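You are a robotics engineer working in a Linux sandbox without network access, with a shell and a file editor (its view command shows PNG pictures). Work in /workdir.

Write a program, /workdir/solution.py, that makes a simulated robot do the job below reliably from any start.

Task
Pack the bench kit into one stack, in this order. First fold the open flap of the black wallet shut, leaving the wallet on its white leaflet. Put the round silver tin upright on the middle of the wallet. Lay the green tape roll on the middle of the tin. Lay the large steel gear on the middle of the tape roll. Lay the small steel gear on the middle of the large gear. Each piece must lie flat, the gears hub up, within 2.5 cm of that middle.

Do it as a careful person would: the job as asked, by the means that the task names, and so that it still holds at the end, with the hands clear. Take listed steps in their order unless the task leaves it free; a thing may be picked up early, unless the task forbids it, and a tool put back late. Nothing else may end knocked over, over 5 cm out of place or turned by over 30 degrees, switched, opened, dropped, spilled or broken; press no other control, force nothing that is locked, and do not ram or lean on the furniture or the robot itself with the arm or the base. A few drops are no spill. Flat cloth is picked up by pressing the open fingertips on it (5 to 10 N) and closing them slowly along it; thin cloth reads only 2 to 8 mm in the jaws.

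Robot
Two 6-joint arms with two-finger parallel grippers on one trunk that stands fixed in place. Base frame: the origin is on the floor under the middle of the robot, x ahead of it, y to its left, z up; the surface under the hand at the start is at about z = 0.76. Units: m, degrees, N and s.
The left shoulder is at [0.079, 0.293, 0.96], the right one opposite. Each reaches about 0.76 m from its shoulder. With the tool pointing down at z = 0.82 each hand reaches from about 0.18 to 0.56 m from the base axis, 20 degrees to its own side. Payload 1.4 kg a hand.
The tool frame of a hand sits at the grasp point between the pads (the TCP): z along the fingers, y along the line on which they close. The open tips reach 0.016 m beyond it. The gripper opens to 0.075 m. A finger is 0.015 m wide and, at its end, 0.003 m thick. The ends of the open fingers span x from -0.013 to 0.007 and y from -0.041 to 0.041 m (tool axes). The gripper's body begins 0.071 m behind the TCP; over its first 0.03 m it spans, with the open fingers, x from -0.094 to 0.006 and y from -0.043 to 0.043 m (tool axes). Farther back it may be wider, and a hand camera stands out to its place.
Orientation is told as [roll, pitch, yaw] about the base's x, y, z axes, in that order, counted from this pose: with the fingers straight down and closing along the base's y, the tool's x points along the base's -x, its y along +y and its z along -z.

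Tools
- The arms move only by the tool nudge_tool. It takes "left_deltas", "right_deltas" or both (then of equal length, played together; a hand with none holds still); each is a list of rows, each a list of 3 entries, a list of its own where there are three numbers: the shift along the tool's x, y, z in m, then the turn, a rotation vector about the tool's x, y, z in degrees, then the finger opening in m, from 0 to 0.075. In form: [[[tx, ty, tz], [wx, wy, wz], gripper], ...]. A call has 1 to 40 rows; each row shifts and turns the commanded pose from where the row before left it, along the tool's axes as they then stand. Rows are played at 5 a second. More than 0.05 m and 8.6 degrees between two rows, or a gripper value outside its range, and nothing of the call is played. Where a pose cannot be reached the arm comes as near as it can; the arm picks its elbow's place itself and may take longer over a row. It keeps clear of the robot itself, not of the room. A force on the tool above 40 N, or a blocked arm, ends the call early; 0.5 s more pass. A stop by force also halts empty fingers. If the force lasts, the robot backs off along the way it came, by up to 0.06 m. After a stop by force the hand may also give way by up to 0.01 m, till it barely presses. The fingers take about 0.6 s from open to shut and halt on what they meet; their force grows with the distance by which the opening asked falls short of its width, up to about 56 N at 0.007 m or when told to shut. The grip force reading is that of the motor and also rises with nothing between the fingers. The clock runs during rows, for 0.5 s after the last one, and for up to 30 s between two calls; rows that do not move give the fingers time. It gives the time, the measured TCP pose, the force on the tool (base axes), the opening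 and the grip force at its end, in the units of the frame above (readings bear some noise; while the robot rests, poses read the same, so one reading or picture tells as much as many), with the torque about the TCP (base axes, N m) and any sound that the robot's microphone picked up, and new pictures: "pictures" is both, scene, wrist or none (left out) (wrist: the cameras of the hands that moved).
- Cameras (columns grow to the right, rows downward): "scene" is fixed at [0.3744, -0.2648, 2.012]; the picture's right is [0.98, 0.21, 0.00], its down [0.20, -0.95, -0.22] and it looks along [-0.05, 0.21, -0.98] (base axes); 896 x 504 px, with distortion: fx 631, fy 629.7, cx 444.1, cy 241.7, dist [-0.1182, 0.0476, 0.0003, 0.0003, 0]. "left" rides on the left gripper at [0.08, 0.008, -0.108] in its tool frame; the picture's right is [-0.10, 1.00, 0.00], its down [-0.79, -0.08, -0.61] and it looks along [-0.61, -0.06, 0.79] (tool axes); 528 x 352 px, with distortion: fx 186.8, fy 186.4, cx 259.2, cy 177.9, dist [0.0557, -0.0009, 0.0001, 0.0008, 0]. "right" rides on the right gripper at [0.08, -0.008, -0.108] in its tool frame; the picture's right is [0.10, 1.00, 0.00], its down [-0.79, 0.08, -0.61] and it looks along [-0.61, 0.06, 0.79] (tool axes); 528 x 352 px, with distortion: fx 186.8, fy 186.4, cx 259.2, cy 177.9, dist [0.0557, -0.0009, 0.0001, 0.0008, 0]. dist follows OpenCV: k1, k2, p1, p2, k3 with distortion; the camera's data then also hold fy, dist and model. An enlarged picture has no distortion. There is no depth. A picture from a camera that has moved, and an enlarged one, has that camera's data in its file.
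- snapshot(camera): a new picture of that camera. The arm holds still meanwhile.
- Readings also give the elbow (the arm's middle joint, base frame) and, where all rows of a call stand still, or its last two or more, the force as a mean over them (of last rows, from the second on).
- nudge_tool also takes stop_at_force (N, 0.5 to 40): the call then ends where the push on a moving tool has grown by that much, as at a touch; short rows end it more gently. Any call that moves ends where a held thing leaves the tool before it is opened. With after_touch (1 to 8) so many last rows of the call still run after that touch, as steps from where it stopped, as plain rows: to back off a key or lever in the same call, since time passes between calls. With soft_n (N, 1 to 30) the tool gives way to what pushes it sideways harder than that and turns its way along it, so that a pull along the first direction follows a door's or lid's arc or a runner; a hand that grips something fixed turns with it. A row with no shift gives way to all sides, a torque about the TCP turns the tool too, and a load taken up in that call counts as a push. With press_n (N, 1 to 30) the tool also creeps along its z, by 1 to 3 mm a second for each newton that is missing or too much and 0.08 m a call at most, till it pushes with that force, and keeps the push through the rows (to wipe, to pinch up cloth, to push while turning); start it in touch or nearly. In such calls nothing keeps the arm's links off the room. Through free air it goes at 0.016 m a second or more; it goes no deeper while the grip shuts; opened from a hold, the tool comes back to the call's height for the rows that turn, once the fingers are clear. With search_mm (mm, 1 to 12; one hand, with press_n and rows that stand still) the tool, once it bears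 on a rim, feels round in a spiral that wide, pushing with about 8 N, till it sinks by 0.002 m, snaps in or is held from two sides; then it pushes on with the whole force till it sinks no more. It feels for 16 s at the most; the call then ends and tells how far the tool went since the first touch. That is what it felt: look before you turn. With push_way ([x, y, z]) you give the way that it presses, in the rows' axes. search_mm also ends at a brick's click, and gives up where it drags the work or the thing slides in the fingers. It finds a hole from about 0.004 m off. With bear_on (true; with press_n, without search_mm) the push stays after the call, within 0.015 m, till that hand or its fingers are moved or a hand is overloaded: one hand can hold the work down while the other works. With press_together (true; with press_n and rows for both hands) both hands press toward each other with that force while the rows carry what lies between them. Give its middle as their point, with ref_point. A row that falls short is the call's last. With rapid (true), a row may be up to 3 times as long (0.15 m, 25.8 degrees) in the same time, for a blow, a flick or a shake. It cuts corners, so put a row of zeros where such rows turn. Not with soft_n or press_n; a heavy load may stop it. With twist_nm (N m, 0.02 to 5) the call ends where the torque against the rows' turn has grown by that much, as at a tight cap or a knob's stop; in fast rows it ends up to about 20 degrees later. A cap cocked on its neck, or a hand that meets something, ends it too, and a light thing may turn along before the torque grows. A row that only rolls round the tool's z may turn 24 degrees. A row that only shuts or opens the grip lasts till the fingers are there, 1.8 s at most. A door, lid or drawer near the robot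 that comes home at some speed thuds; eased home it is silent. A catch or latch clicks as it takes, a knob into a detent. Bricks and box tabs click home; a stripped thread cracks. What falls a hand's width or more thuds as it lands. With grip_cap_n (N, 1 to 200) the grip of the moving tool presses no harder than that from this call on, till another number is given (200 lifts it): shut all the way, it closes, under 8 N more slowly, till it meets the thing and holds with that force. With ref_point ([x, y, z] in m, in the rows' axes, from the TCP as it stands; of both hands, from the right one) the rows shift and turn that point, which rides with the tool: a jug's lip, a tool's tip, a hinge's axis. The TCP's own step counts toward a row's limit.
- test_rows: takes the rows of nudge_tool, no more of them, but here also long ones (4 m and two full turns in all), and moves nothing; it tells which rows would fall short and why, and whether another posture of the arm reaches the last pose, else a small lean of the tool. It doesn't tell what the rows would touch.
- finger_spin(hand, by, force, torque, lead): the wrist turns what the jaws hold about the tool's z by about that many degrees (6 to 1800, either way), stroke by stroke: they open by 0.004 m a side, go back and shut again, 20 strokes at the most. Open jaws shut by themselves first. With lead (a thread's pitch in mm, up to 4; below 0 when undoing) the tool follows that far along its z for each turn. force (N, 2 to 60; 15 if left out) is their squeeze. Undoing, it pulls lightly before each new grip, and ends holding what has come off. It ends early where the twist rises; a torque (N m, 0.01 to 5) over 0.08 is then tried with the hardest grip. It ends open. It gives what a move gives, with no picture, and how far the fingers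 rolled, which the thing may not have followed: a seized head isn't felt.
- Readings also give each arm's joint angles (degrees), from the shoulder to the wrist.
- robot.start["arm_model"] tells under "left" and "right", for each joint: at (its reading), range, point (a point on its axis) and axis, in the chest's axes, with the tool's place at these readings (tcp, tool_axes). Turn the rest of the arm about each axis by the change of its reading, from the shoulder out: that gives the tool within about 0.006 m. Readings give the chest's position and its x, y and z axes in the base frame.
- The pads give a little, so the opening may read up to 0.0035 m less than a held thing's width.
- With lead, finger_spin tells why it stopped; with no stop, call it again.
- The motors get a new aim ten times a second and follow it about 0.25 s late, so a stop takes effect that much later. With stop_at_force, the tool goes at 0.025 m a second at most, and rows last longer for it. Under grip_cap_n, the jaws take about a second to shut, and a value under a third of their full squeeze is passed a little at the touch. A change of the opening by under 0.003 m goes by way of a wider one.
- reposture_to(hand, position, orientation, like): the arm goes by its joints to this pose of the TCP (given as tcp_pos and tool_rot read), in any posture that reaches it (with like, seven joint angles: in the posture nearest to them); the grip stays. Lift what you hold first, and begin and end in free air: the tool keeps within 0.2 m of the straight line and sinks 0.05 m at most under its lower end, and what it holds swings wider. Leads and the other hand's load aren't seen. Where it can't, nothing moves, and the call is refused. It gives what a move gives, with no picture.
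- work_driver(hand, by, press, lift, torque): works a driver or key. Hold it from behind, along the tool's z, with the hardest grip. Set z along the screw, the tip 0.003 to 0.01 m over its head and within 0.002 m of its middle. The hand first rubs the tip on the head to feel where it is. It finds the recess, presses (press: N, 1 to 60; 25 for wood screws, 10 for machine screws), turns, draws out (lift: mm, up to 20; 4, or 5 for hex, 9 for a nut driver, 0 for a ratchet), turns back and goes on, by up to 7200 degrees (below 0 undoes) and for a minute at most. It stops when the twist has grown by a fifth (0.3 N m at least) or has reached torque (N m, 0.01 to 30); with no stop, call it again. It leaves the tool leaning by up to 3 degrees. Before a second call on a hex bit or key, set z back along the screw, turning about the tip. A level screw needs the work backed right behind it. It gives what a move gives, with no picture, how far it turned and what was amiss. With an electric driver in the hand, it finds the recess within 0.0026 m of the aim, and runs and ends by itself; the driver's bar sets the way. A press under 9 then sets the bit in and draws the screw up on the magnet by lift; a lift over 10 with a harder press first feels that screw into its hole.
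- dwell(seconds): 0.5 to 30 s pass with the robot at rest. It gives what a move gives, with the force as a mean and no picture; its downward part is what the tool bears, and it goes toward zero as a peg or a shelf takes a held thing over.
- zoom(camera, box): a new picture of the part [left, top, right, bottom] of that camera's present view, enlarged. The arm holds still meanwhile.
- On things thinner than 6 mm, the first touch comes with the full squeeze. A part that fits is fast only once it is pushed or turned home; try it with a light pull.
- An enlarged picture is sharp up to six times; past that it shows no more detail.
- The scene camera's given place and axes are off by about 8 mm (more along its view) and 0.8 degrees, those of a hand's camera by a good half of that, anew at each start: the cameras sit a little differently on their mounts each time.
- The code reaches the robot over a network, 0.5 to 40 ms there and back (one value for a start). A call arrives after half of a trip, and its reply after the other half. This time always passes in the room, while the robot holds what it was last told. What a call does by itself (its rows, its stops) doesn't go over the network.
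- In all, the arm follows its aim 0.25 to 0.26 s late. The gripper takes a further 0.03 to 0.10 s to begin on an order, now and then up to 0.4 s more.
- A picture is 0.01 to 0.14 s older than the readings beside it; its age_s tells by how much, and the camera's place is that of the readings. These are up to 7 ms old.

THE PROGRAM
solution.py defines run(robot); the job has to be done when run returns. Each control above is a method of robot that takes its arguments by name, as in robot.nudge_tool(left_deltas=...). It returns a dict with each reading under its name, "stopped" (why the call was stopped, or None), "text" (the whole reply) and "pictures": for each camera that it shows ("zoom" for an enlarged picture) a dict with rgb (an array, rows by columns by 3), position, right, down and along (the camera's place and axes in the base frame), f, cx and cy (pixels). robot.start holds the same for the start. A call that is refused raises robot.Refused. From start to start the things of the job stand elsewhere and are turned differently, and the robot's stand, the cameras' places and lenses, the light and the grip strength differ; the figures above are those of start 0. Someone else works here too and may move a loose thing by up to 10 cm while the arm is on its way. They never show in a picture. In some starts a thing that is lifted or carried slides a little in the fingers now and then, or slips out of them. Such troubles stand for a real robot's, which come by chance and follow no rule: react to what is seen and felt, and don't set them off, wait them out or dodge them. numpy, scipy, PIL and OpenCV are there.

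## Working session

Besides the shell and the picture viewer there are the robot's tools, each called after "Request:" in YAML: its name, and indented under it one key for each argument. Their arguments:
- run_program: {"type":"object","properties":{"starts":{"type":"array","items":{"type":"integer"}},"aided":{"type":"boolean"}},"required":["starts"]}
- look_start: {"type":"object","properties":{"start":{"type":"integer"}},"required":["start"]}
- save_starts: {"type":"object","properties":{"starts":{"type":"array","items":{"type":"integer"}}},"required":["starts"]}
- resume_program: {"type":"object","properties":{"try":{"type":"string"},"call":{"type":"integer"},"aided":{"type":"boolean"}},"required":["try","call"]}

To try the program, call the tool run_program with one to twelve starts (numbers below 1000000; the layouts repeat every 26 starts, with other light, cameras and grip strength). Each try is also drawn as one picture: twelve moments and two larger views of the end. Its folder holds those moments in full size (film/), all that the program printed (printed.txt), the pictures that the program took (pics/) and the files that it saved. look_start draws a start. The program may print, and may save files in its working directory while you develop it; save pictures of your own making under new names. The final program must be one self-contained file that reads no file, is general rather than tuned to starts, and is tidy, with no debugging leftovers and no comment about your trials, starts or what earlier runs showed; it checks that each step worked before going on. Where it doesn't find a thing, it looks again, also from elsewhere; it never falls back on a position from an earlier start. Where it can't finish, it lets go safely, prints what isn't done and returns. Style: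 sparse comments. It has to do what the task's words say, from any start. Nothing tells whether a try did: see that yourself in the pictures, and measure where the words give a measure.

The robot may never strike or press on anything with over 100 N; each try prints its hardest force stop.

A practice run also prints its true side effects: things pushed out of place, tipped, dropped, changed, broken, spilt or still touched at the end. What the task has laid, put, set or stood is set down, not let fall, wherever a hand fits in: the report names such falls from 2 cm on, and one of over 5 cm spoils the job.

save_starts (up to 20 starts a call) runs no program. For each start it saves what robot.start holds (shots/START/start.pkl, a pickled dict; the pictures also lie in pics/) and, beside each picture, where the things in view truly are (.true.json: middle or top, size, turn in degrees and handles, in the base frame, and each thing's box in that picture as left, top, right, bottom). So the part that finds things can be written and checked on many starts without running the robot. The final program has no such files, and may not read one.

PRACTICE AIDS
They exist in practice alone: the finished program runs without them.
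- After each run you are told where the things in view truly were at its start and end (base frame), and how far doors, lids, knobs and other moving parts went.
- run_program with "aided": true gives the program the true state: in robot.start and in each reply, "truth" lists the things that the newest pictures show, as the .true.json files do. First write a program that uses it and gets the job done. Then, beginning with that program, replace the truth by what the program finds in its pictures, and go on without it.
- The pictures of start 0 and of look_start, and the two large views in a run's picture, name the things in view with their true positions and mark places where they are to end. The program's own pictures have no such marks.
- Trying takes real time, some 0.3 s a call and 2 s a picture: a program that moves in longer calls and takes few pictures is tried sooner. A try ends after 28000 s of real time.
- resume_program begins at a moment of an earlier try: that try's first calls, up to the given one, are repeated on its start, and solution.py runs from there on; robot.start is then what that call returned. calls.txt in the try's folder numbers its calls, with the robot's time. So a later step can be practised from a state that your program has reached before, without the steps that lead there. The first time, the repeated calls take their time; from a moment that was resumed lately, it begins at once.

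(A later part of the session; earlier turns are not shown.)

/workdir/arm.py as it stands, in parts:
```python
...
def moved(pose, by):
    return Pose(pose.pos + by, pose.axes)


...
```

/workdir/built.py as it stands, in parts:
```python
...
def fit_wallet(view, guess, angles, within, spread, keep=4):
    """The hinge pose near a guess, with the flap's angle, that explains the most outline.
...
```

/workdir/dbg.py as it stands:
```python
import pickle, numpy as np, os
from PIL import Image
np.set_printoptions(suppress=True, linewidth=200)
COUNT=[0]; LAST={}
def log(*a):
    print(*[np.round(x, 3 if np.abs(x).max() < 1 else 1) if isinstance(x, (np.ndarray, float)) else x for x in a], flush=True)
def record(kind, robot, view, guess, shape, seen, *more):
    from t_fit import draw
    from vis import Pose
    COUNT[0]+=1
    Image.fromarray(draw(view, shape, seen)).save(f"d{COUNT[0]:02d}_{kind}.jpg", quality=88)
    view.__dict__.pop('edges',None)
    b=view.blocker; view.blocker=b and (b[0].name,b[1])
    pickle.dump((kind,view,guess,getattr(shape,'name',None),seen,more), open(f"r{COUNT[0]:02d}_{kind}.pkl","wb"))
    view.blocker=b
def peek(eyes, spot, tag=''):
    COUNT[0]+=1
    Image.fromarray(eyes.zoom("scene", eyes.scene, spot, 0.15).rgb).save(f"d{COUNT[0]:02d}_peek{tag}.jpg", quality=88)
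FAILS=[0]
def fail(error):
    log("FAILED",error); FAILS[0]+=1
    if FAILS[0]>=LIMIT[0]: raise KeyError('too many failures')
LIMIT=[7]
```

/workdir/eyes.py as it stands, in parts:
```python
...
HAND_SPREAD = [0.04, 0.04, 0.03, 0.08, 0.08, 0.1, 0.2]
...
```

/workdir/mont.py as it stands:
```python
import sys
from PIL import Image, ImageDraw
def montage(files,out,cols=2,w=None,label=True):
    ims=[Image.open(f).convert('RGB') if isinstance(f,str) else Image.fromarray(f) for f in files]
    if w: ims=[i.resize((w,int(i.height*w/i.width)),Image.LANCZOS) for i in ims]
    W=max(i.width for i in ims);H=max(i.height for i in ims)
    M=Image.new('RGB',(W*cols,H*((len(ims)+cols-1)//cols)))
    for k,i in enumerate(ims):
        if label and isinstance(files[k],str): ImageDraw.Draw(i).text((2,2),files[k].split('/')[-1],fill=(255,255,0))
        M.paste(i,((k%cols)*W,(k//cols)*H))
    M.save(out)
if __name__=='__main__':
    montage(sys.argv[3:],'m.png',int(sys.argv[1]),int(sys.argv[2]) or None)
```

```bash
cd /workdir && sed -n 50,70p runs/034_start10/log.txt | cut -c1-170; echo ...;  sed -n 88,200p runs/034_start10/log.txt | cut -c1-170
```

```text
         move [-1.2 -0.1 -2.4] [0.7 0.1 1. ] c lag [-0.33  0.65 -0.44 -0.45] lead [-0.2   0.88 -0.34 -0.2 ] room 35
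         move [-1.2 -0.8 -2.2] [0.7 0.1 1. ] c lag [-0.27  0.73 -0.5  -0.45] lead [-0.2   0.89 -0.34 -0.2 ] room 35
         move [3.  2.6 4.4] [0.7 0.1 1. ] c lag [ 0.08 -0.9   0.85  0.31] lead [ 0.2  -0.85  0.34  0.2 ] room 35
scene wallet 0.98 [ 0.485 -0.054  0.771] yaw -166.0 angle 35.6
         move [2.9 2.1 0.6] [-1.  -0.8 -0.2]  lag [-0.29  1.33 -0.73  1.2 ] lead [-0.2  0.9  0.1 -0.2] room 5
         move [-1.1  0.3  8.4] [-0.6 -0.9 -2.3]  lag [-0.29  0.79 -0.82  0.87] lead [-0.2  -0.9   0.34 -0.2 ] room 23
wallet right 0.997 off [44.9  1.7 16. ] angle 33.0 skew [ 1.2  0.3 -2.2]
         move [ -2.6  -1.8 -10.6] [ 0.3 -0.2 -0.2]  lag [-0.2   1.18 -1.53  0.56] lead [-0.2   0.98  0.34 -0.2 ] room 8
         move [-0.6  0.9 -1.2] [ 0.5 -0.6  0.2]  lag [ 0.01  1.13 -0.81  0.49] lead [ 0.2   1.   -0.34  0.2 ] room 8
         move [-0.6 -0.9 -3.5] [ 0.7 -0.2  1.5]  lag [-0.24  0.85 -0.7   0.23] lead [-0.2   1.02 -0.34  0.2 ] room 8
         move [ 2.2  2.  21.8] [-0.1 -0.9 -0.6]  lag [-0.02  1.28 -0.11  0.15] lead [ 0.13 -1.02  0.34 -0.2 ] room 20
FAILED something is in the way of the right arm
scene wallet 0.981 [ 0.485 -0.054  0.771] yaw -166.0 angle 35.6
         move [1.3 0.9 0.1] [-0.4 -0.3 -0. ]  lag [-0.23  0.18  1.67 -0.71] lead [-0.2   0.9   0.34 -0.2 ] room 5
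         move [0.3 0.  9.2] [-0.5 -0.3 -2.1]  lag [-0.17  0.93 -0.96  1.07] lead [-0.2  -0.9   0.34 -0.2 ] room 23
wallet right 0.983 off [46.1  1.5 17. ] angle 33.4 skew [ 1.4  0.3 -2.2]
         move [-2.1 -1.5 -6.6] [ 0.2  0.2 -0. ]  lag [-0.17  0.72  0.18 -0.63] lead [-0.2   0.98  0.34 -0.2 ] room 7
         move [-2.   0.6 -3. ] [ 0.9 -0.   1. ]  lag [-0.02  1.45 -1.7   0.7 ] lead [ 0.11  1.   -0.34  0.2 ] room 7
         move [-0.6  0.1 -5.1] [ 1.1 -0.   2.8]  lag [-0.3   0.09  0.34 -0.51] lead [-0.2   1.02 -0.34  0.2 ] room 7
         move [ 4.7  2.2 20.6] [-0.6 -0.8  0.7]  lag [-0.19  0.91 -0.13  0.78] lead [-0.2  -1.02  0.34 -0.2 ] room 19
FAILED something is in the way of the right arm
...
pressed [ -1.4   1.  -17.3] [-11.2  -6.8   2. ]
         move [ 1.1 -0.6 -2. ] [ 0.3  0.4 -1.6]  lag [ 0.07 -1.21  0.2  -0.18] lead [-0.04 -1.04 -0.23  0.2 ] room 18
scene wallet 0.982 [ 0.488 -0.054  0.771] yaw -168.1 angle 6.7
         move [-1.3 -0.1 -3. ] [0.4 0.  1.1]  lag [-0.23  0.29  0.79 -0.85] lead [-0.2   0.89  0.34 -0.2 ] room 9
         move [-2.8 -1.3  8.1] [ 1.4  0.5 -1. ]  lag [-0.24  0.91 -1.27  0.29] lead [-0.2  -0.91  0.34 -0.2 ] room 21
wallet right 0.982 off [ 20.9 -14.6  -5.3] angle 0.0 skew [ 1.8  0.3 -2.4]
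dragged [-19.1  -1.7   0. ] 0.054
scene wallet 0.898 [ 0.488 -0.054  0.771] yaw -169.6 angle 0.0
stacked? silver tin 0.387 [-18.8  13.4   0. ]
found silver tin [0.41  0.145 0.753] 0.992
PLAN silver tin right 15.0 48 48
         move [ 1.5 -0.5 -1.4] [-0.5  0.2  0.5]  lag [-0.09  0.61 -0.27 -0.16] lead [-0.2   0.83 -0.34 -0.2 ] room 74
         move [-2.   0.3 -3.3] [0.2 0.1 1.7]  lag [ 0.02  0.57 -0.08  0.02] lead [0.2  0.85 0.02 0.19] room 74
         move [ 1.3 -0.5 -0.8] [-0.2  0.2  1.9]  lag [-0.06  0.58 -0.37 -0.05] lead [-0.2   0.87 -0.34 -0.2 ] room 74
         move [-1.1  0.1 -1.1] [0.2 0.2 2.3]  lag [ 0.08  0.67  0.13 -0.04] lead [ 0.2   0.88  0.34 -0.2 ] room 74
         move [ 0.5 -1.2 -1.2] [-0.   0.6  2.7]  lag [-0.15  0.51  0.39 -0.34] lead [-0.2   0.88  0.34 -0.2 ] room 74
   poor 0.611
see silver tin 0.83 off [ 36.6  -9.5 -24. ] lean [-4.   1.1]
         move [-0.2 -1.4 -0.9] [0.  1.1 3. ]  lag [-0.05  0.53  0.44 -0.45] lead [-0.2   0.92  0.34 -0.2 ] room 67
   poor 0.694
see silver tin 0.694 off [-3.2  0.2  5.3] lean [-3.5  1.9]
         nudge [-0.6 -0.1 -1.2] [0.2 1.1 3.5]  lag [ 0.31  0.49 -0.48  0.49] lead [ 0.2   0.93 -0.34  0.2 ] room 66
         nudge [0.3 1.1 0.2] [0.1 0.8 3.4]  lag [ 0.25  0.62 -0.69  1.11] lead [ 0.23  0.95 -0.34  0.2 ] room 64
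         nudge [1.8 0.7 1.4] [-0.5  0.5  2.9]  lag [-0.07 -0.97  0.72 -0.14] lead [-0.2  -0.51  0.34 -0.2 ] room 64
         nudge [-1.2 -0.2 -0.9] [-0.1  0.6  3.2]  lag [ 0.25  0.6  -0.56  0.6 ] lead [ 0.2   0.97 -0.34  0.2 ] room 60
         nudge [ 1.1 -0.2 -0.3] [-0.5  0.7  3.3]  lag [-0.01  0.51 -0.43  0.78] lead [-0.2   0.97 -0.36  0.2 ] room 60
         nudge [-1.5  0.8 -0.6] [0.1 0.4 3.6]  lag [ 0.09  0.65 -0.72  1.04] lead [ 0.2   0.98 -0.34  0.3 ] room 54
         nudge [ 0.7 -0.7  0.1] [-0.1  0.7  3.5]  lag [-0.07  0.67 -0.74  1.03] lead [-0.2   1.02 -0.52  0.48] room 54
at grip [ 0.651 -0.702  0.088] [-3.  -2.  -0.4]
gripped 70.6
         move [-4.6 -3.4 -6.2] [1.5 1.9 5.6]  lag [ 0.12 -1.63 -0.61 -0.53] lead [ 0.2  -0.98 -0.34  0.2 ] room 54
         move [-3.6 -1.6 -3.3] [2.7 2.4 6.8]  lag [-0.24 -1.22  0.04 -1.41] lead [-0.2  -0.73  0.34 -0.2 ] room 64
see silver tin 0.747 off [1.4 0.5 1. ] lean [-0.9  1.4]
wallet right 0.726 off [  6.5 -26.  -10.1] angle 0.0 skew [ 1.7  0.8 -2.7]
place 0 miss [  68.2   10.9 -117.9] tip [-0.7 -2.3]
         move [-4.5 -1.5 -4.5] [4.3 2.9 8. ]  lag [-0.22  0.09  0.43 -2.16] lead [-0.2   0.85  0.34 -0.2 ] room 74
see silver tin 0.759 off [ 0.3  2.  -0.7] lean [-2.8  1.4]
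wallet right 0.334 off [-0.161  0.565  0.196] angle 0.0 skew [ 1.7  0.8 -2.7]
place 1 miss [  5.1  -0.1 -11.6] tip [ 1.2 -2.2]
         nudge [ 0.   0.3 -1.8] [4.3 2.8 8. ]  lag [-0.3   0.07 -0.71 -1.48] lead [-0.32  0.87 -0.34 -1.35] room 75
see silver tin 0.761 off [-0.189 -0.951  0.216] lean [-3.5  2.5]
wallet right 0.0 off [1.5 7.5 0. ] angle 0.0 skew [ 1.7  0.9 -6.7]
place 2 miss [ 0.687  0.908 -0.329] tip [ 1.9 -3.4]
         TEXT heard: thud
         move [4.3 2.2 6.7] [4.3 2.8 8. ] c lag [-0.14 -0.99  0.48 -0.39] lead [-0.2  -0.8   0.34 -0.2 ] room 65
         move [7.1 3.6 9.9] [2.2 1.6 5.9]  lag [-0.16 -0.88  0.74  0.39] lead [-0.2  -0.76  0.34  0.2 ] room 61
scene wallet 0.838 [ 0.486 -0.054  0.771] yaw -168.4 angle 0.0
stacked? green tape roll 0.395 [-33.3  -8.9  27.7]
stacked? silver tin 0.836 [-26.5 -24.1   0. ]
PLAN silver tin left 0.0 30 30
         move [-0.7  1.6 -0. ] [ 0.2 -0.6  0. ]  lag [ 0.29  1.23 -0.73  0.11] lead [ 0.2   0.96 -0.34  0.2 ] room 11
         move [-0.1  1.1 -2.3] [ 0.3 -1.   0.8]  lag [ 0.22  1.32 -1.4   0.54] lead [ 0.2   0.98 -0.34  0.07] room 11
         move [-0.3  0.1 -1.5] [ 0.4 -1.   1.3]  lag [ 0.21  1.11 -0.98  0.43] lead [ 0.1   0.99 -0.34  0.2 ] room 11
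         move [-1.2 -0.3  1.4] [ 0.8 -0.9  0.8]  lag [ 0.18 -0.69 -0.13 -0.23] lead [ 0.2  -0.99  0.34 -0.2 ] room 24
see silver tin 0.831 off [ 26.5 -10.3   4.1] lean [-3.2 -1. ]
         move [-0.4  1.1 -1.2] [ 1.  -1.3  1.2]  lag [-0.14  1.05 -0.08 -0.23] lead [-0.2   0.99  0.34 -0.2 ] room 38
see silver tin 0.752 off [ 3.6  1.7 -0.1] lean [-3.6 -0.8]
         nudge [-0.5  0.1 -1.4] [ 1.2 -1.3  1.7]  lag [-0.16  1.39 -1.7   1.18] lead [-0.2   1.01 -0.34  0.2 ] room 32
         nudge [-1.2 -1.1 -1.2] [ 1.6 -1.   2.2]  lag [-0.15  1.37 -1.9   1.32] lead [-0.03  1.04 -0.62  0.46] room 25
         nudge [ 1.  -0.3 -0.6] [ 1.2 -0.9  2.4]  lag [-0.18  1.13 -1.4   1.15] lead [-0.2   1.03 -0.57  0.41] room 24
         nudge [-1.2 -0.2 -0.8] [ 1.7 -0.8  2.7]  lag [ 0.11  1.31 -1.48  0.87] lead [ 0.2   1.05 -0.34  0.29] room 18
         nudge [ 0.3  0.7 -0.3] [ 1.6 -1.1  2.8]  lag [-0.14  1.49 -1.86  1.18] lead [-0.2   1.05 -0.34  0.2 ] room 17
         nudge [-0.3 -0.5  0.3] [ 1.7 -0.9  2.7]  lag [ 0.14  1.28 -1.23  0.58] lead [ 0.2   1.07 -0.34  0.2 ] room 11
at grip [-0.308 -0.531  0.269] [-7.   6.  -0.9]
gripped 70.3
         move [ 0.1 -0.3  3.6] [ 1.6 -0.8  1.4]  lag [-0.13 -1.32  0.54 -0.93] lead [-0.12 -1.07 -0.34  0.2 ] room 9
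         move [-3.1  2.9 -1.1] [ 2.7 -1.8  1.8]  lag [-0.1  -0.53 -0.74 -0.51] lead [-0.2  -1.01  0.34  0.2 ] room 9
see silver tin 0.938 off [ 1.7 -0.1  0.7] lean [-0.773  0.563]
wallet left 0.99 off [26.3 -6.9  6.7] angle 0.0 skew [ 1.6  1.2 -0.2]
place 0 miss [  41.7  -17.9 -103.2] tip [-0.9 -1.7]
         move [ 0.4 -2.1 10.3] [ 2.6 -1.1 -0.3]  lag [ 0.1  -0.53  0.64 -0.96] lead [ 0.2  -1.   -0.34  0.2 ] room 7
         move [ -1.4   2.1 -10.9] [ 3.1 -1.8  1.8]  lag [ 0.23  0.45 -0.97 -0.55] lead [ 0.2   1.07 -0.34 -0.2 ] room 8
         nudge [ 0.6  0.1 -9.1] [ 2.9 -1.8  3.9]  lag [ 0.24  0.44  0.6  -0.83] lead [ 0.27  1.08  1.49 -1.35] room 8
      lower 0.0(-9.1) [0.6 0.1]
         move [3.1 0.4 4.5] [ 2.9 -1.8  3.9] c lag [-0.04 -0.93  0.43 -0.67] lead [-0.2  -1.01  0.34 -0.2 ] room 32
         move [ 4.  -3.2  6.8] [ 1.5 -0.7  1.8]  lag [ 0.21 -0.8   0.51 -0.05] lead [ 0.2  -0.97  0.34 -0.2 ] room 41
FAILED out of the left arm's reach
         move [ 2.2 -0.5  4.1] [ 1.5 -0.7  1.8] c lag [-0.08 -0.82  0.62  0.01] lead [-0.2  -0.92  0.34  0.2 ] room 39
scene wallet 0.83 [ 0.486 -0.055  0.771] yaw -167.4 angle 0.0
stacked? silver tin 0.84 [-23.  -21.6   0. ]
PLAN silver tin right 0.0 24 24
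         move [-0.6 -1.6 -1.2] [0.2 0.6 0.4]  lag [-0.07  0.7  -0.22 -0.64] lead [-0.2   0.85 -0.34 -0.2 ] room 36
         move [ 0.1  0.5 -2.5] [0.2 0.4 1.3]  lag [ 0.18  0.45  0.2  -0.35] lead [ 0.2   0.87  0.07 -0.2 ] room 36
         move [-0.9 -0.9 -2.4] [0.5 0.7 2.1]  lag [-0.09  0.61  0.09 -0.27] lead [-0.2   0.89  0.34 -0.2 ] room 36
         move [-0.3  0.9  1. ] [0.6 0.4 1.8]  lag [ 0.1   0.29  1.24 -1.2 ] lead [ 0.2   0.89  0.34 -0.2 ] room 47
see silver tin 0.885 off [ 21.8  -9.  -17.1] lean [-3.   3.8]
         move [-0.8 -1.6 -0.8] [0.8 0.9 2.1]  lag [-0.04  0.74  0.17 -0.32] lead [-0.2   0.94  0.34 -0.2 ] room 46
see silver tin 0.746 off [1.5 1.1 1.1] lean [-3.5  4.5]
         nudge [-0.2  0.9 -0.3] [0.9 0.6 2.2]  lag [ 0.16  0.82 -0.6   0.41] lead [ 0.2   0.96 -0.34  0.2 ] room 38
         nudge [ 0.5 -0.8  2.1] [0.8 0.9 1.4]  lag [-0.04  0.26  0.04 -0.08] lead [-0.2   0.1   0.34 -0.12] room 38
         nudge [-0.7  0.5 -1.6] [1.  0.7 2. ]  lag [ 0.14  0.96 -0.98  0.67] lead [ 0.2   0.98 -0.34  0.2 ] room 31
         nudge [ 0.4 -1.6 -1. ] [0.9 1.3 2.4]  lag [-0.01  0.52 -0.02 -0.24] lead [-0.2   1.   -0.34  0.2 ] room 24
         nudge [0.2 0.7 1.5] [0.8 1.1 1.8]  lag [ 0.23  0.69 -0.48  0.16] lead [ 0.2   0.71 -0.34  0.2 ] room 22
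         nudge [ 1.5 -0.5  0.3] [0.3 1.3 1.7]  lag [ 0.03  0.65  0.06 -0.03] lead [-0.16  1.03 -0.34  0.2 ] room 15
         nudge [-0.5  0.5  1. ] [0.5 1.1 1.4]  lag [ 0.24 -0.95  0.66 -0.65] lead [ 0.2  -1.03  0.96 -0.67] room 15
at grip [-0.541  0.472  1.   ] [-0.8 -0.4 -0.5]
gripped 70.6
         move [-3.9 -3.5 -6. ] [1.9 2.3 3.5]  lag [-0.01 -1.83  0.45 -0.89] lead [-0.2  -1.01  0.34  0.2 ] room 16
         move [-1.   0.8 -8.8] [2.2 2.  5.6]  lag [ 0.18 -1.2   1.49 -1.93] lead [ 0.2   1.   -0.34 -0.2 ] room 7
see silver tin 0.846 off [3.6 1.3 1.6] lean [-0.341 -0.088]
wallet right 0.995 off [26.8 -9.3 -6.6] angle 0.0 skew [ 3.8 -4.1 -2.2]
place 0 miss [  32.2   -2.3 -111.8] tip [-3.5  4.2]
         move [-3.9 -3.3 -7.4] [3.6 3.2 7.7]  lag [ 0.13 -2.47  0.79 -2.17] lead [-0.01 -1.    0.34 -0.2 ] room 4
         move [ -7.1  -3.  -10.2] [5.7 4.2 8. ]  lag [-0.16  0.11 -1.58 -0.66] lead [-0.2   1.01  0.34 -0.2 ] room 15
         nudge [ 5.3  3.2 -1.8] [3.8 3.1 8. ]  lag [-0.23 -1.46  2.49 -2.69] lead [-0.31  1.03 -0.34 -1.35] room 10
         nudge [ 8.8  3.5 20.7] [3.8 3.1 8. ] c lag [-0.17 -0.51  0.86 -0.7 ] lead [-0.35 -2.2   1.49 -1.35] room 8
      stall 8.0(-1.8) 20.7(20.7) [8.8 3.5]
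         move [ 8.1  3.6 15.7] [3.8 3.1 8. ] c lag [-0.03  0.29 -0.55  1.13] lead [-0.2  -0.98  0.34 -0.2 ] room 28
         move [3.5 1.4 6.5] [2.6 2.6 5.9]  lag [-0.03 -0.56 -0.7   0.97] lead [-0.2  -0.94  0.34  0.2 ] room 35
FAILED out of the right arm's reach
         move [2.3 2.3 5.5] [2.6 2.6 5.9] c lag [ 0.23 -0.54 -1.07  0.68] lead [ 0.2  -0.91 -0.34  0.2 ] room 21
scene wallet 0.835 [ 0.486 -0.055  0.771] yaw -165.7 angle 0.0
stacked? silver tin 0.818 [-21.3 -16.    0. ]
```

```bash
cd /workdir && sed -n 165,204p runs/034_start1/log.txt | cut -c1-170
```

```text
found small gear [0.443 0.157 0.76 ] 0.675
found large gear [ 0.56  -0.232  0.759] 0.608
PLAN large gear right 0.0 48 48
         move [-0.5 -0.8 -2.3] [0.2 0.3 0.8]  lag [ 0.3   0.54  0.23 -0.33] lead [ 0.2   0.67  0.34 -0.2 ] room 63
         move [-0.7  1.1 -1.4] [ 0.4 -0.1  1.3]  lag [ 0.05  0.59 -0.53 -0.21] lead [ 0.2   0.69 -0.34 -0.2 ] room 63
         move [-0.2  0.4 -1.8] [ 0.5 -0.3  1.9]  lag [-0.28  0.45 -0.47 -0.09] lead [-0.2   0.71 -0.28 -0.2 ] room 63
         move [ 0.2 -0.8 -0.9] [0.4 0.  2.2]  lag [-0.1   0.49  0.07  0.14] lead [-0.2   0.73  0.34 -0.2 ] room 63
         move [-0.8  1.6 -1.9] [ 0.7 -0.6  2.9]  lag [-0.16  0.35  0.04  0.04] lead [ 0.2   0.74  0.29 -0.2 ] room 63
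         move [-0.4 -0.3  1.9] [ 0.8 -0.4  2.2]  lag [-0.32  0.65  0.55 -0.83] lead [-0.2   0.74  0.34 -0.2 ] room 58
see large gear 0.641 off [13.6 20.5 -1.8] lean [-0.77  -0.315]
         move [-2.  -0.1 -0.4] [ 1.5 -0.4  2.4]  lag [ 0.17  0.79 -0.11 -0.12] lead [ 0.2   0.81  0.34 -0.2 ] room 65
see large gear 0.783 off [-2.7  3.8  1.1] lean [-0.605 -0.344]
         nudge [-0.6 -0.  -1.3] [ 1.7 -0.4  2.8]  lag [ 0.04  0.66 -0.23  0.17] lead [ 0.26  0.93  0.33 -0.55] room 65
         nudge [-0.1 -0.1  0.7] [ 1.7 -0.3  2.6]  lag [-0.05  0.74 -0.09 -0.14] lead [ 0.03  0.83  0.34 -0.56] room 65
         nudge [0.6 0.1 0.3] [ 1.7 -0.3  2.6] c lag [ 0.09  0.68  0.02 -0.09] lead [ 0.18  0.9   0.44 -0.82] room 65
      lower 8.7(0.7) 0.3(0.3) [0.6 0.1]
at grip [0.639 0.076 0.285] [ 0.  -0.2  1.7]
gripped 51.1
         move [-4.4 -3.3 -4.8] [3.3 0.8 4.3]  lag [ 0.06 -1.17 -0.46 -1.23] lead [-0.16 -0.81 -0.34  0.2 ] room 65
         move [ -3.   -1.8 -10. ] [4.3 1.4 6.4]  lag [ 0.15  0.5  -1.29 -0.49] lead [ 0.2   1.06 -0.34  0.2 ] room 27
see large gear 0.709 off [1.4 1.1 0.3] lean [-0.5  1.2]
see green tape roll 0.909 off [13.1 27.6  2. ] lean [-1.3 -0.9]
place 0 miss [ 42.9  44.2 -37.5] tip [-0.9 -2.1]
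         move [ -1.3  -0.4 -10.8] [4.8 1.6 8. ]  lag [ 0.07 -2.23  0.05 -1.23] lead [ 0.16 -1.05  0.34 -0.2 ] room 27
         move [-2.9 -0.2 -0.1] [5.8 1.7 8. ]  lag [-0.2   0.54  0.01 -1.71] lead [-0.2   0.81  0.34 -0.2 ] room 65
         nudge [-4.7 -0.9 -4.4] [7.4 2.  8. ]  lag [-0.21  0.32 -0.78 -1.66] lead [-0.26  0.82  0.5  -1.35] room 67
         nudge [3.6 0.8 0.7] [6.2 1.7 7.8]  lag [-0.21  0.27 -0.96 -0.85] lead [-0.27  0.83 -0.34 -1.35] room 69
         nudge [1.5 0.2 2.6] [6.2 1.7 7.8] c lag [-0.19  0.7   0.45 -1.09] lead [-0.27  0.84  1.27 -1.35] room 70
         nudge [1.5 1.2 2.2] [6.2 1.7 7.8] c lag [-0.17  0.85 -0.36  0.69] lead [-0.13  0.84  1.49 -1.35] room 71
         nudge [1.6 0.5 2.3] [6.2 1.7 7.8] c lag [-0.21  0.9  -0.12  0.28] lead [-0.23  0.93  1.49 -1.35] room 70
      stall 15.5(-4.4) 8.7(0.7) 2.6(2.6) 2.2(2.2) 2.3(2.3) 2.1(2.1) 2.1(2.1) 1.9(1.9) [2.  0.6]
         move [5.7 1.5 7.3] [6.2 1.7 7.8] c lag [-0.08 -0.87  0.63 -0.83] lead [-0.04 -0.81  0.34 -0.2 ] room 65
         move [7.1 3.6 9.1] [4.1 0.4 5.7]  lag [-0.01 -0.73  0.35  0.54] lead [ 0.2  -0.77  0.34  0.2 ] room 61
FAILED out of the right arm's reach
         move [5.2 1.7 8.2] [4.1 0.4 5.7] c lag [ 0.07 -0.6   0.66  0.09] lead [ 0.2  -0.7   0.34  0.2 ] room 58
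scene wallet 0.889 [ 0.659 -0.063  0.771] yaw -85.4 angle 0.0
stacked? large gear 0.265 [-34.2  16.2  46.7]
stacked? green tape roll 0.952 [ 2.9  7.7 27.7]
      on silver tin 0.622 [ 3.2 -7.6 27.7]
found large gear [ 0.56  -0.229  0.76 ] 0.601
```

```bash
cd /workdir && ls runs/034_start10/*.jpg | head -30 | xargs -n1 basename | tr '\n' ' '; grep -E "^wallet|^scene|pinned|under" runs/034_start10/log.txt | head -14; python3 mont.py 4 480 $(ls runs/034_start10/d*.jpg | sed -n '1,4p;8,9p;13,15p;18,24p')
```

```text
d01_scene.jpg d02_hand.jpg d03_hand.jpg d04_hand.jpg d05_peekoutside.jpg d06_peekunder.jpg d07_peekleave.jpg d08_scene.jpg d09_hand.jpg d10_scene.jpg d11_hand.jpg d12_scene.jpg d13_hand.jpg d14_scene.jpg d15_hand.jpg d16_scene.jpg d17_stack.jpg d18_piece.jpg d19_piece.jpg d20_piece.jpg d21_hand.jpg d22_piece.jpg d23_hand.jpg d24_piece.jpg d25_hand.jpg d26_scene.jpg d27_stack.jpg d28_stack.jpg d29_piece.jpg d30_piece.jpg scene wallet 0.94 [ 0.469 -0.055  0.771] yaw -168.0 angle 153.7
wallet right 0.992 off [ 13.8 -16.7 -16.1] angle 149.6 skew [ 3.2 -2.1 -2.8]
wallet left 0.96 off [ 22.  -12.3   4.3] angle 150.0 skew [ 2.3  2.3 -0.5]
pinned [ 5.3 -2.2 11.6] [ 0.4 -0.9  3.9]
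wallet right 0.773 off [ -2.7  -8.  -16.8] angle 141.4 skew [ 4.7 -1.9 -4.4]
under [ 0.1 -0.1 -1.2] [-1.6 -1.5  2.3]
scene wallet 0.98 [ 0.485 -0.054  0.771] yaw -166.0 angle 35.6
wallet right 0.997 off [44.9  1.7 16. ] angle 33.0 skew [ 1.2  0.3 -2.2]
scene wallet 0.981 [ 0.485 -0.054  0.771] yaw -166.0 angle 35.6
wallet right 0.983 off [46.1  1.5 17. ] angle 33.4 skew [ 1.4  0.3 -2.2]
scene wallet 0.981 [ 0.485 -0.054  0.771] yaw -166.0 angle 35.6
wallet right 0.996 off [43.4  0.5 14.5] angle 32.7 skew [ 1.1  0.2 -2.7]
scene wallet 0.982 [ 0.488 -0.054  0.771] yaw -168.1 angle 6.7
wallet right 0.982 off [ 20.9 -14.6  -5.3] angle 0.0 skew [ 1.8  0.3 -2.4]
```

View /workdir/m.png

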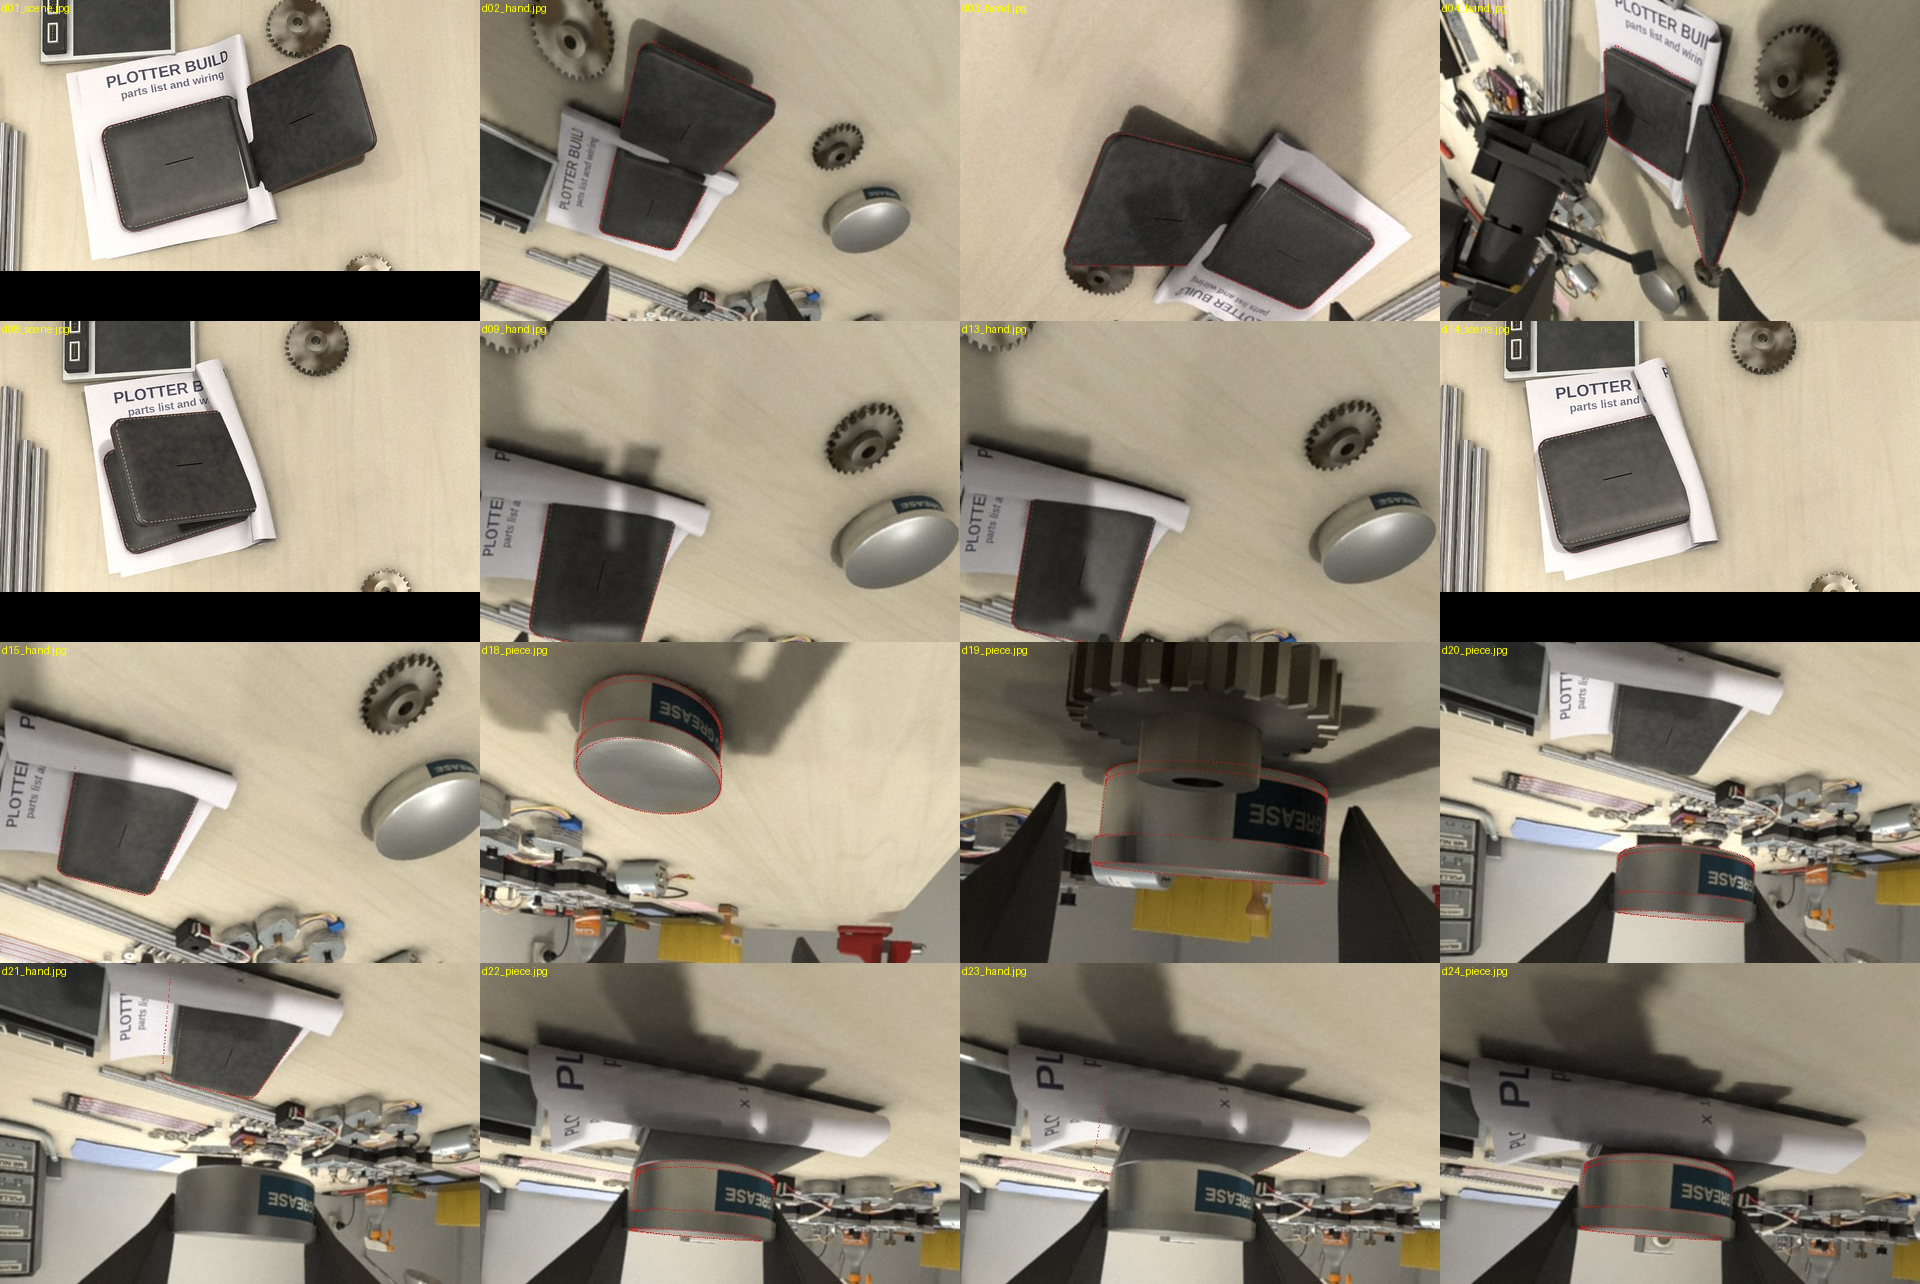

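```bash
cd /workdir && for d in runs/033_* runs/034_*; do echo "$d $(stat -c %y $(ls -tr $d/* -d| head -1) | cut -c12-19) $(stat -c %y $d/log.txt | cut -c12-19) $(stat -c %y $d/film.png | cut -c12-19) $(tail -1 $d/calls.txt | cut -c1-30) pics $(ls $d/pics/*.png | wc -l)"; done; ls runs/034_start10/ | tr '\n' ' ' | cut -c1-600; cat t_refit2.py | head -40
```

```text
runs/033_start11 00:00:00 22:06:54 00:00:00 174 281.2 s nudge_tool pics 49
runs/033_start16 00:00:00 22:07:37 00:00:00 196 322.8 s zoom pics 55
runs/033_start22 00:00:00 22:10:04 00:00:00 228 371.6 s zoom pics 65
runs/033_start3 00:00:00 22:09:53 00:00:00 228 359.6 s nudge_tool pics 64
runs/033_start4 00:00:00 22:09:44 00:00:00 195 298.1 s zoom pics 58
runs/033_start5 00:00:00 22:10:52 00:00:00 199 316.2 s zoom pics 58
runs/034_start1 00:00:00 22:41:19 00:00:00 427 633.0 s nudge_tool pics 82
runs/034_start10 00:00:00 22:43:06 00:00:00 304 482.6 s nudge_tool pics 59
runs/034_start11 00:00:00 22:34:53 00:00:00 228 336.4 s zoom pics 56
runs/034_start12 00:00:00 22:35:42 00:00:00 235 350.8 s zoom pics 59
runs/034_start13 00:00:00 22:34:13 00:00:00 185 366.4 s nudge_tool pics 38
runs/034_start9 00:00:00 22:35:19 00:00:00 235 353.4 s zoom pics 56
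calls.txt d01_scene.jpg d02_hand.jpg d03_hand.jpg d04_hand.jpg d05_peekoutside.jpg d06_peekunder.jpg d07_peekleave.jpg d08_scene.jpg d09_hand.jpg d10_scene.jpg d11_hand.jpg d12_scene.jpg d13_hand.jpg d14_scene.jpg d15_hand.jpg d16_scene.jpg d17_stack.jpg d18_piece.jpg d19_piece.jpg d20_piece.jpg d21_hand.jpg d22_piece.jpg d23_hand.jpg d24_piece.jpg d25_hand.jpg d26_scene.jpg d27_stack.jpg d28_stack.jpg d29_piece.jpg d30_piece.jpg d31_piece.jpg d32_hand.jpg d33_scene.jpg d34_stack.jpg d35_piece.jpg d36_piece.jpg d37_piece.jpg d38_hand.jpg d39_scene.jpg d40_stack.jpg d41_piece.jpg d42_piece.jpg 
import pickle,sys,glob,time
from eyes import *
P={p.name:p for p in PIECES}
for f in sorted(glob.glob('runs/021_start*/r*_hand.pkl'))[int(sys.argv[1])::2]:
    kind,view,guess,name,seen,more=pickle.load(open(f,'rb'))
    angles,within=more
    if len(angles)==1: continue
    t=time.time()
    b=fit_wallet(view,guess,angles,within,HAND_SPREAD,40)
    d=np.linalg.norm(b.pos-seen.pos)*1e3
    if d>2 or abs(b.angle-seen.angle)>3 or b.score<.8: print(f[5:],len(angles),'old %.2f %.0f'%(seen.score,seen.angle),'new %.2f %.0f'%(b.score,b.angle),'d %.1f'%d,'%.1fs'%(time.time()-t))
```

```bash
cd /workdir && cat > t_w4.py <<'EOF'
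import pickle,sys,glob,time
from eyes import *
P={p.name:p for p in PIECES}
def load(f):
    kind,view,guess,name,seen,more=pickle.load(open(f,'rb'))
    if view.blocker: view.blocker=(P[view.blocker[0]],view.blocker[1])
    return view,guess,seen,more
if __name__=='__main__':
  view,guess,seen,(angles,within)=load('runs/034_start10/r21_hand.pkl')
  for d in ([0,0,0],[21,-15,0],[21,-15,-10],[30,-10,0],[10,-10,0],[40,-20,0]):
    t=time.time(); b=fit_wallet(view,moved(guess,np.array(d)/1e3),angles,within,HAND_SPREAD,40)
    print(d,round(b.score,2),round(b.merit,2),((b.pos-guess.pos)*1e3).round(1),round(time.time()-t,1))
  view,guess,seen,(angles,within)=load('runs/034_start10/r09_hand.pkl')
  for d in ([0,0,0],[21,-15,-5]):
   for sp in (HAND_SPREAD,[.015,.015,.01,.06,.06,.06,.2],[.008,.008,.005,.04,.04,.04,.2]):
    b=fit_wallet(view,moved(guess,np.array(d)/1e3),angles,within,sp,40)
    print(d,sp[0],round(b.score,2),round(b.merit,2),((b.pos-guess.pos)*1e3).round(1),b.angle)
EOF
python3 t_w4.py; for d in runs/03[2-4]_start*; do echo "$(basename $d) $(grep -A2 -E '^gripped 7' $d/log.txt >/dev/null; grep -E '^wallet.*angle 0.0' $d/log.txt | awk '{printf "%s:%s ", substr($2,1,1),$3}')"; done
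```

```text
[0, 0, 0] 0.73 0.23 [  6.5 -26.  -10.1] 0.6
[21, -15, 0] 0.94 0.32 [ 14.7 -20.1 -16.9] 0.6
[21, -15, -10] 0.86 0.35 [ 14.8 -20.  -17.1] 0.6
[30, -10, 0] 0.95 0.42 [ 28.1 -14.1 -23. ] 0.5
[10, -10, 0] 0.94 0.32 [ 14.5 -20.1 -17. ] 0.5
[40, -20, 0] 0.95 0.42 [ 28.1 -14.1 -22.9] 0.5
[0, 0, 0] 0.04 1.0 0.4 [44.9  1.7 16. ] 33.02617176678706
[0, 0, 0] 0.015 0.74 0.32 [32.5 -2.1  7.4] 33.36433459622913
[0, 0, 0] 0.008 0.37 0.0 [17.  -6.4 -0.1] 31.769823085903212
[21, -15, -5] 0.04 0.99 0.39 [44.8  1.6 15.9] 33.04451587430415
[21, -15, -5] 0.015 0.78 0.29 [37.4 -0.5  9.8] 34.20055858124265
[21, -15, -5] 0.008 0.66 0.24 [28.8 -2.5  0.6] 36.46556616098484
032_start0 r:0.974 r:0.985 r:0.979 
032_start2 r:0.979 r:0.999 r:0.996 r:0.988 r:1.0 r:1.0 r:1.0 l:0.99 l:1.0 l:0.991 l:0.992 l:0.99 l:0.99 r:1.0 r:0.996 r:1.0 
032_start3 r:0.991 l:0.998 l:0.961 l:0.96 l:0.968 l:0.991 l:0.992 l:0.976 
032_start8 r:0.999 r:0.998 r:0.974 r:0.989 
033_start11 l:0.976 l:0.99 l:0.962 
033_start16 l:0.992 l:0.942 l:0.932 
033_start22 l:0.988 l:0.994 l:0.991 
033_start3 r:0.924 l:0.945 l:0.85 l:0.961 l:0.879 
033_start4 r:0.993 l:0.994 l:1.0 l:0.986 l:0.995 
033_start5 r:0.999 r:0.996 r:0.985 
034_start1 r:0.959 l:0.996 l:0.9 l:0.931 l:0.964 
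034_start10 r:0.982 r:0.726 r:0.334 r:0.0 l:0.99 r:0.995 l:0.991 r:0.992 
034_start11 l:0.982 l:0.979 l:0.931 l:0.988 
034_start12 r:0.992 l:0.958 l:1.0 l:0.999 
034_start13 
034_start9 r:0.982 r:0.956 r:0.965 r:0.991 
```

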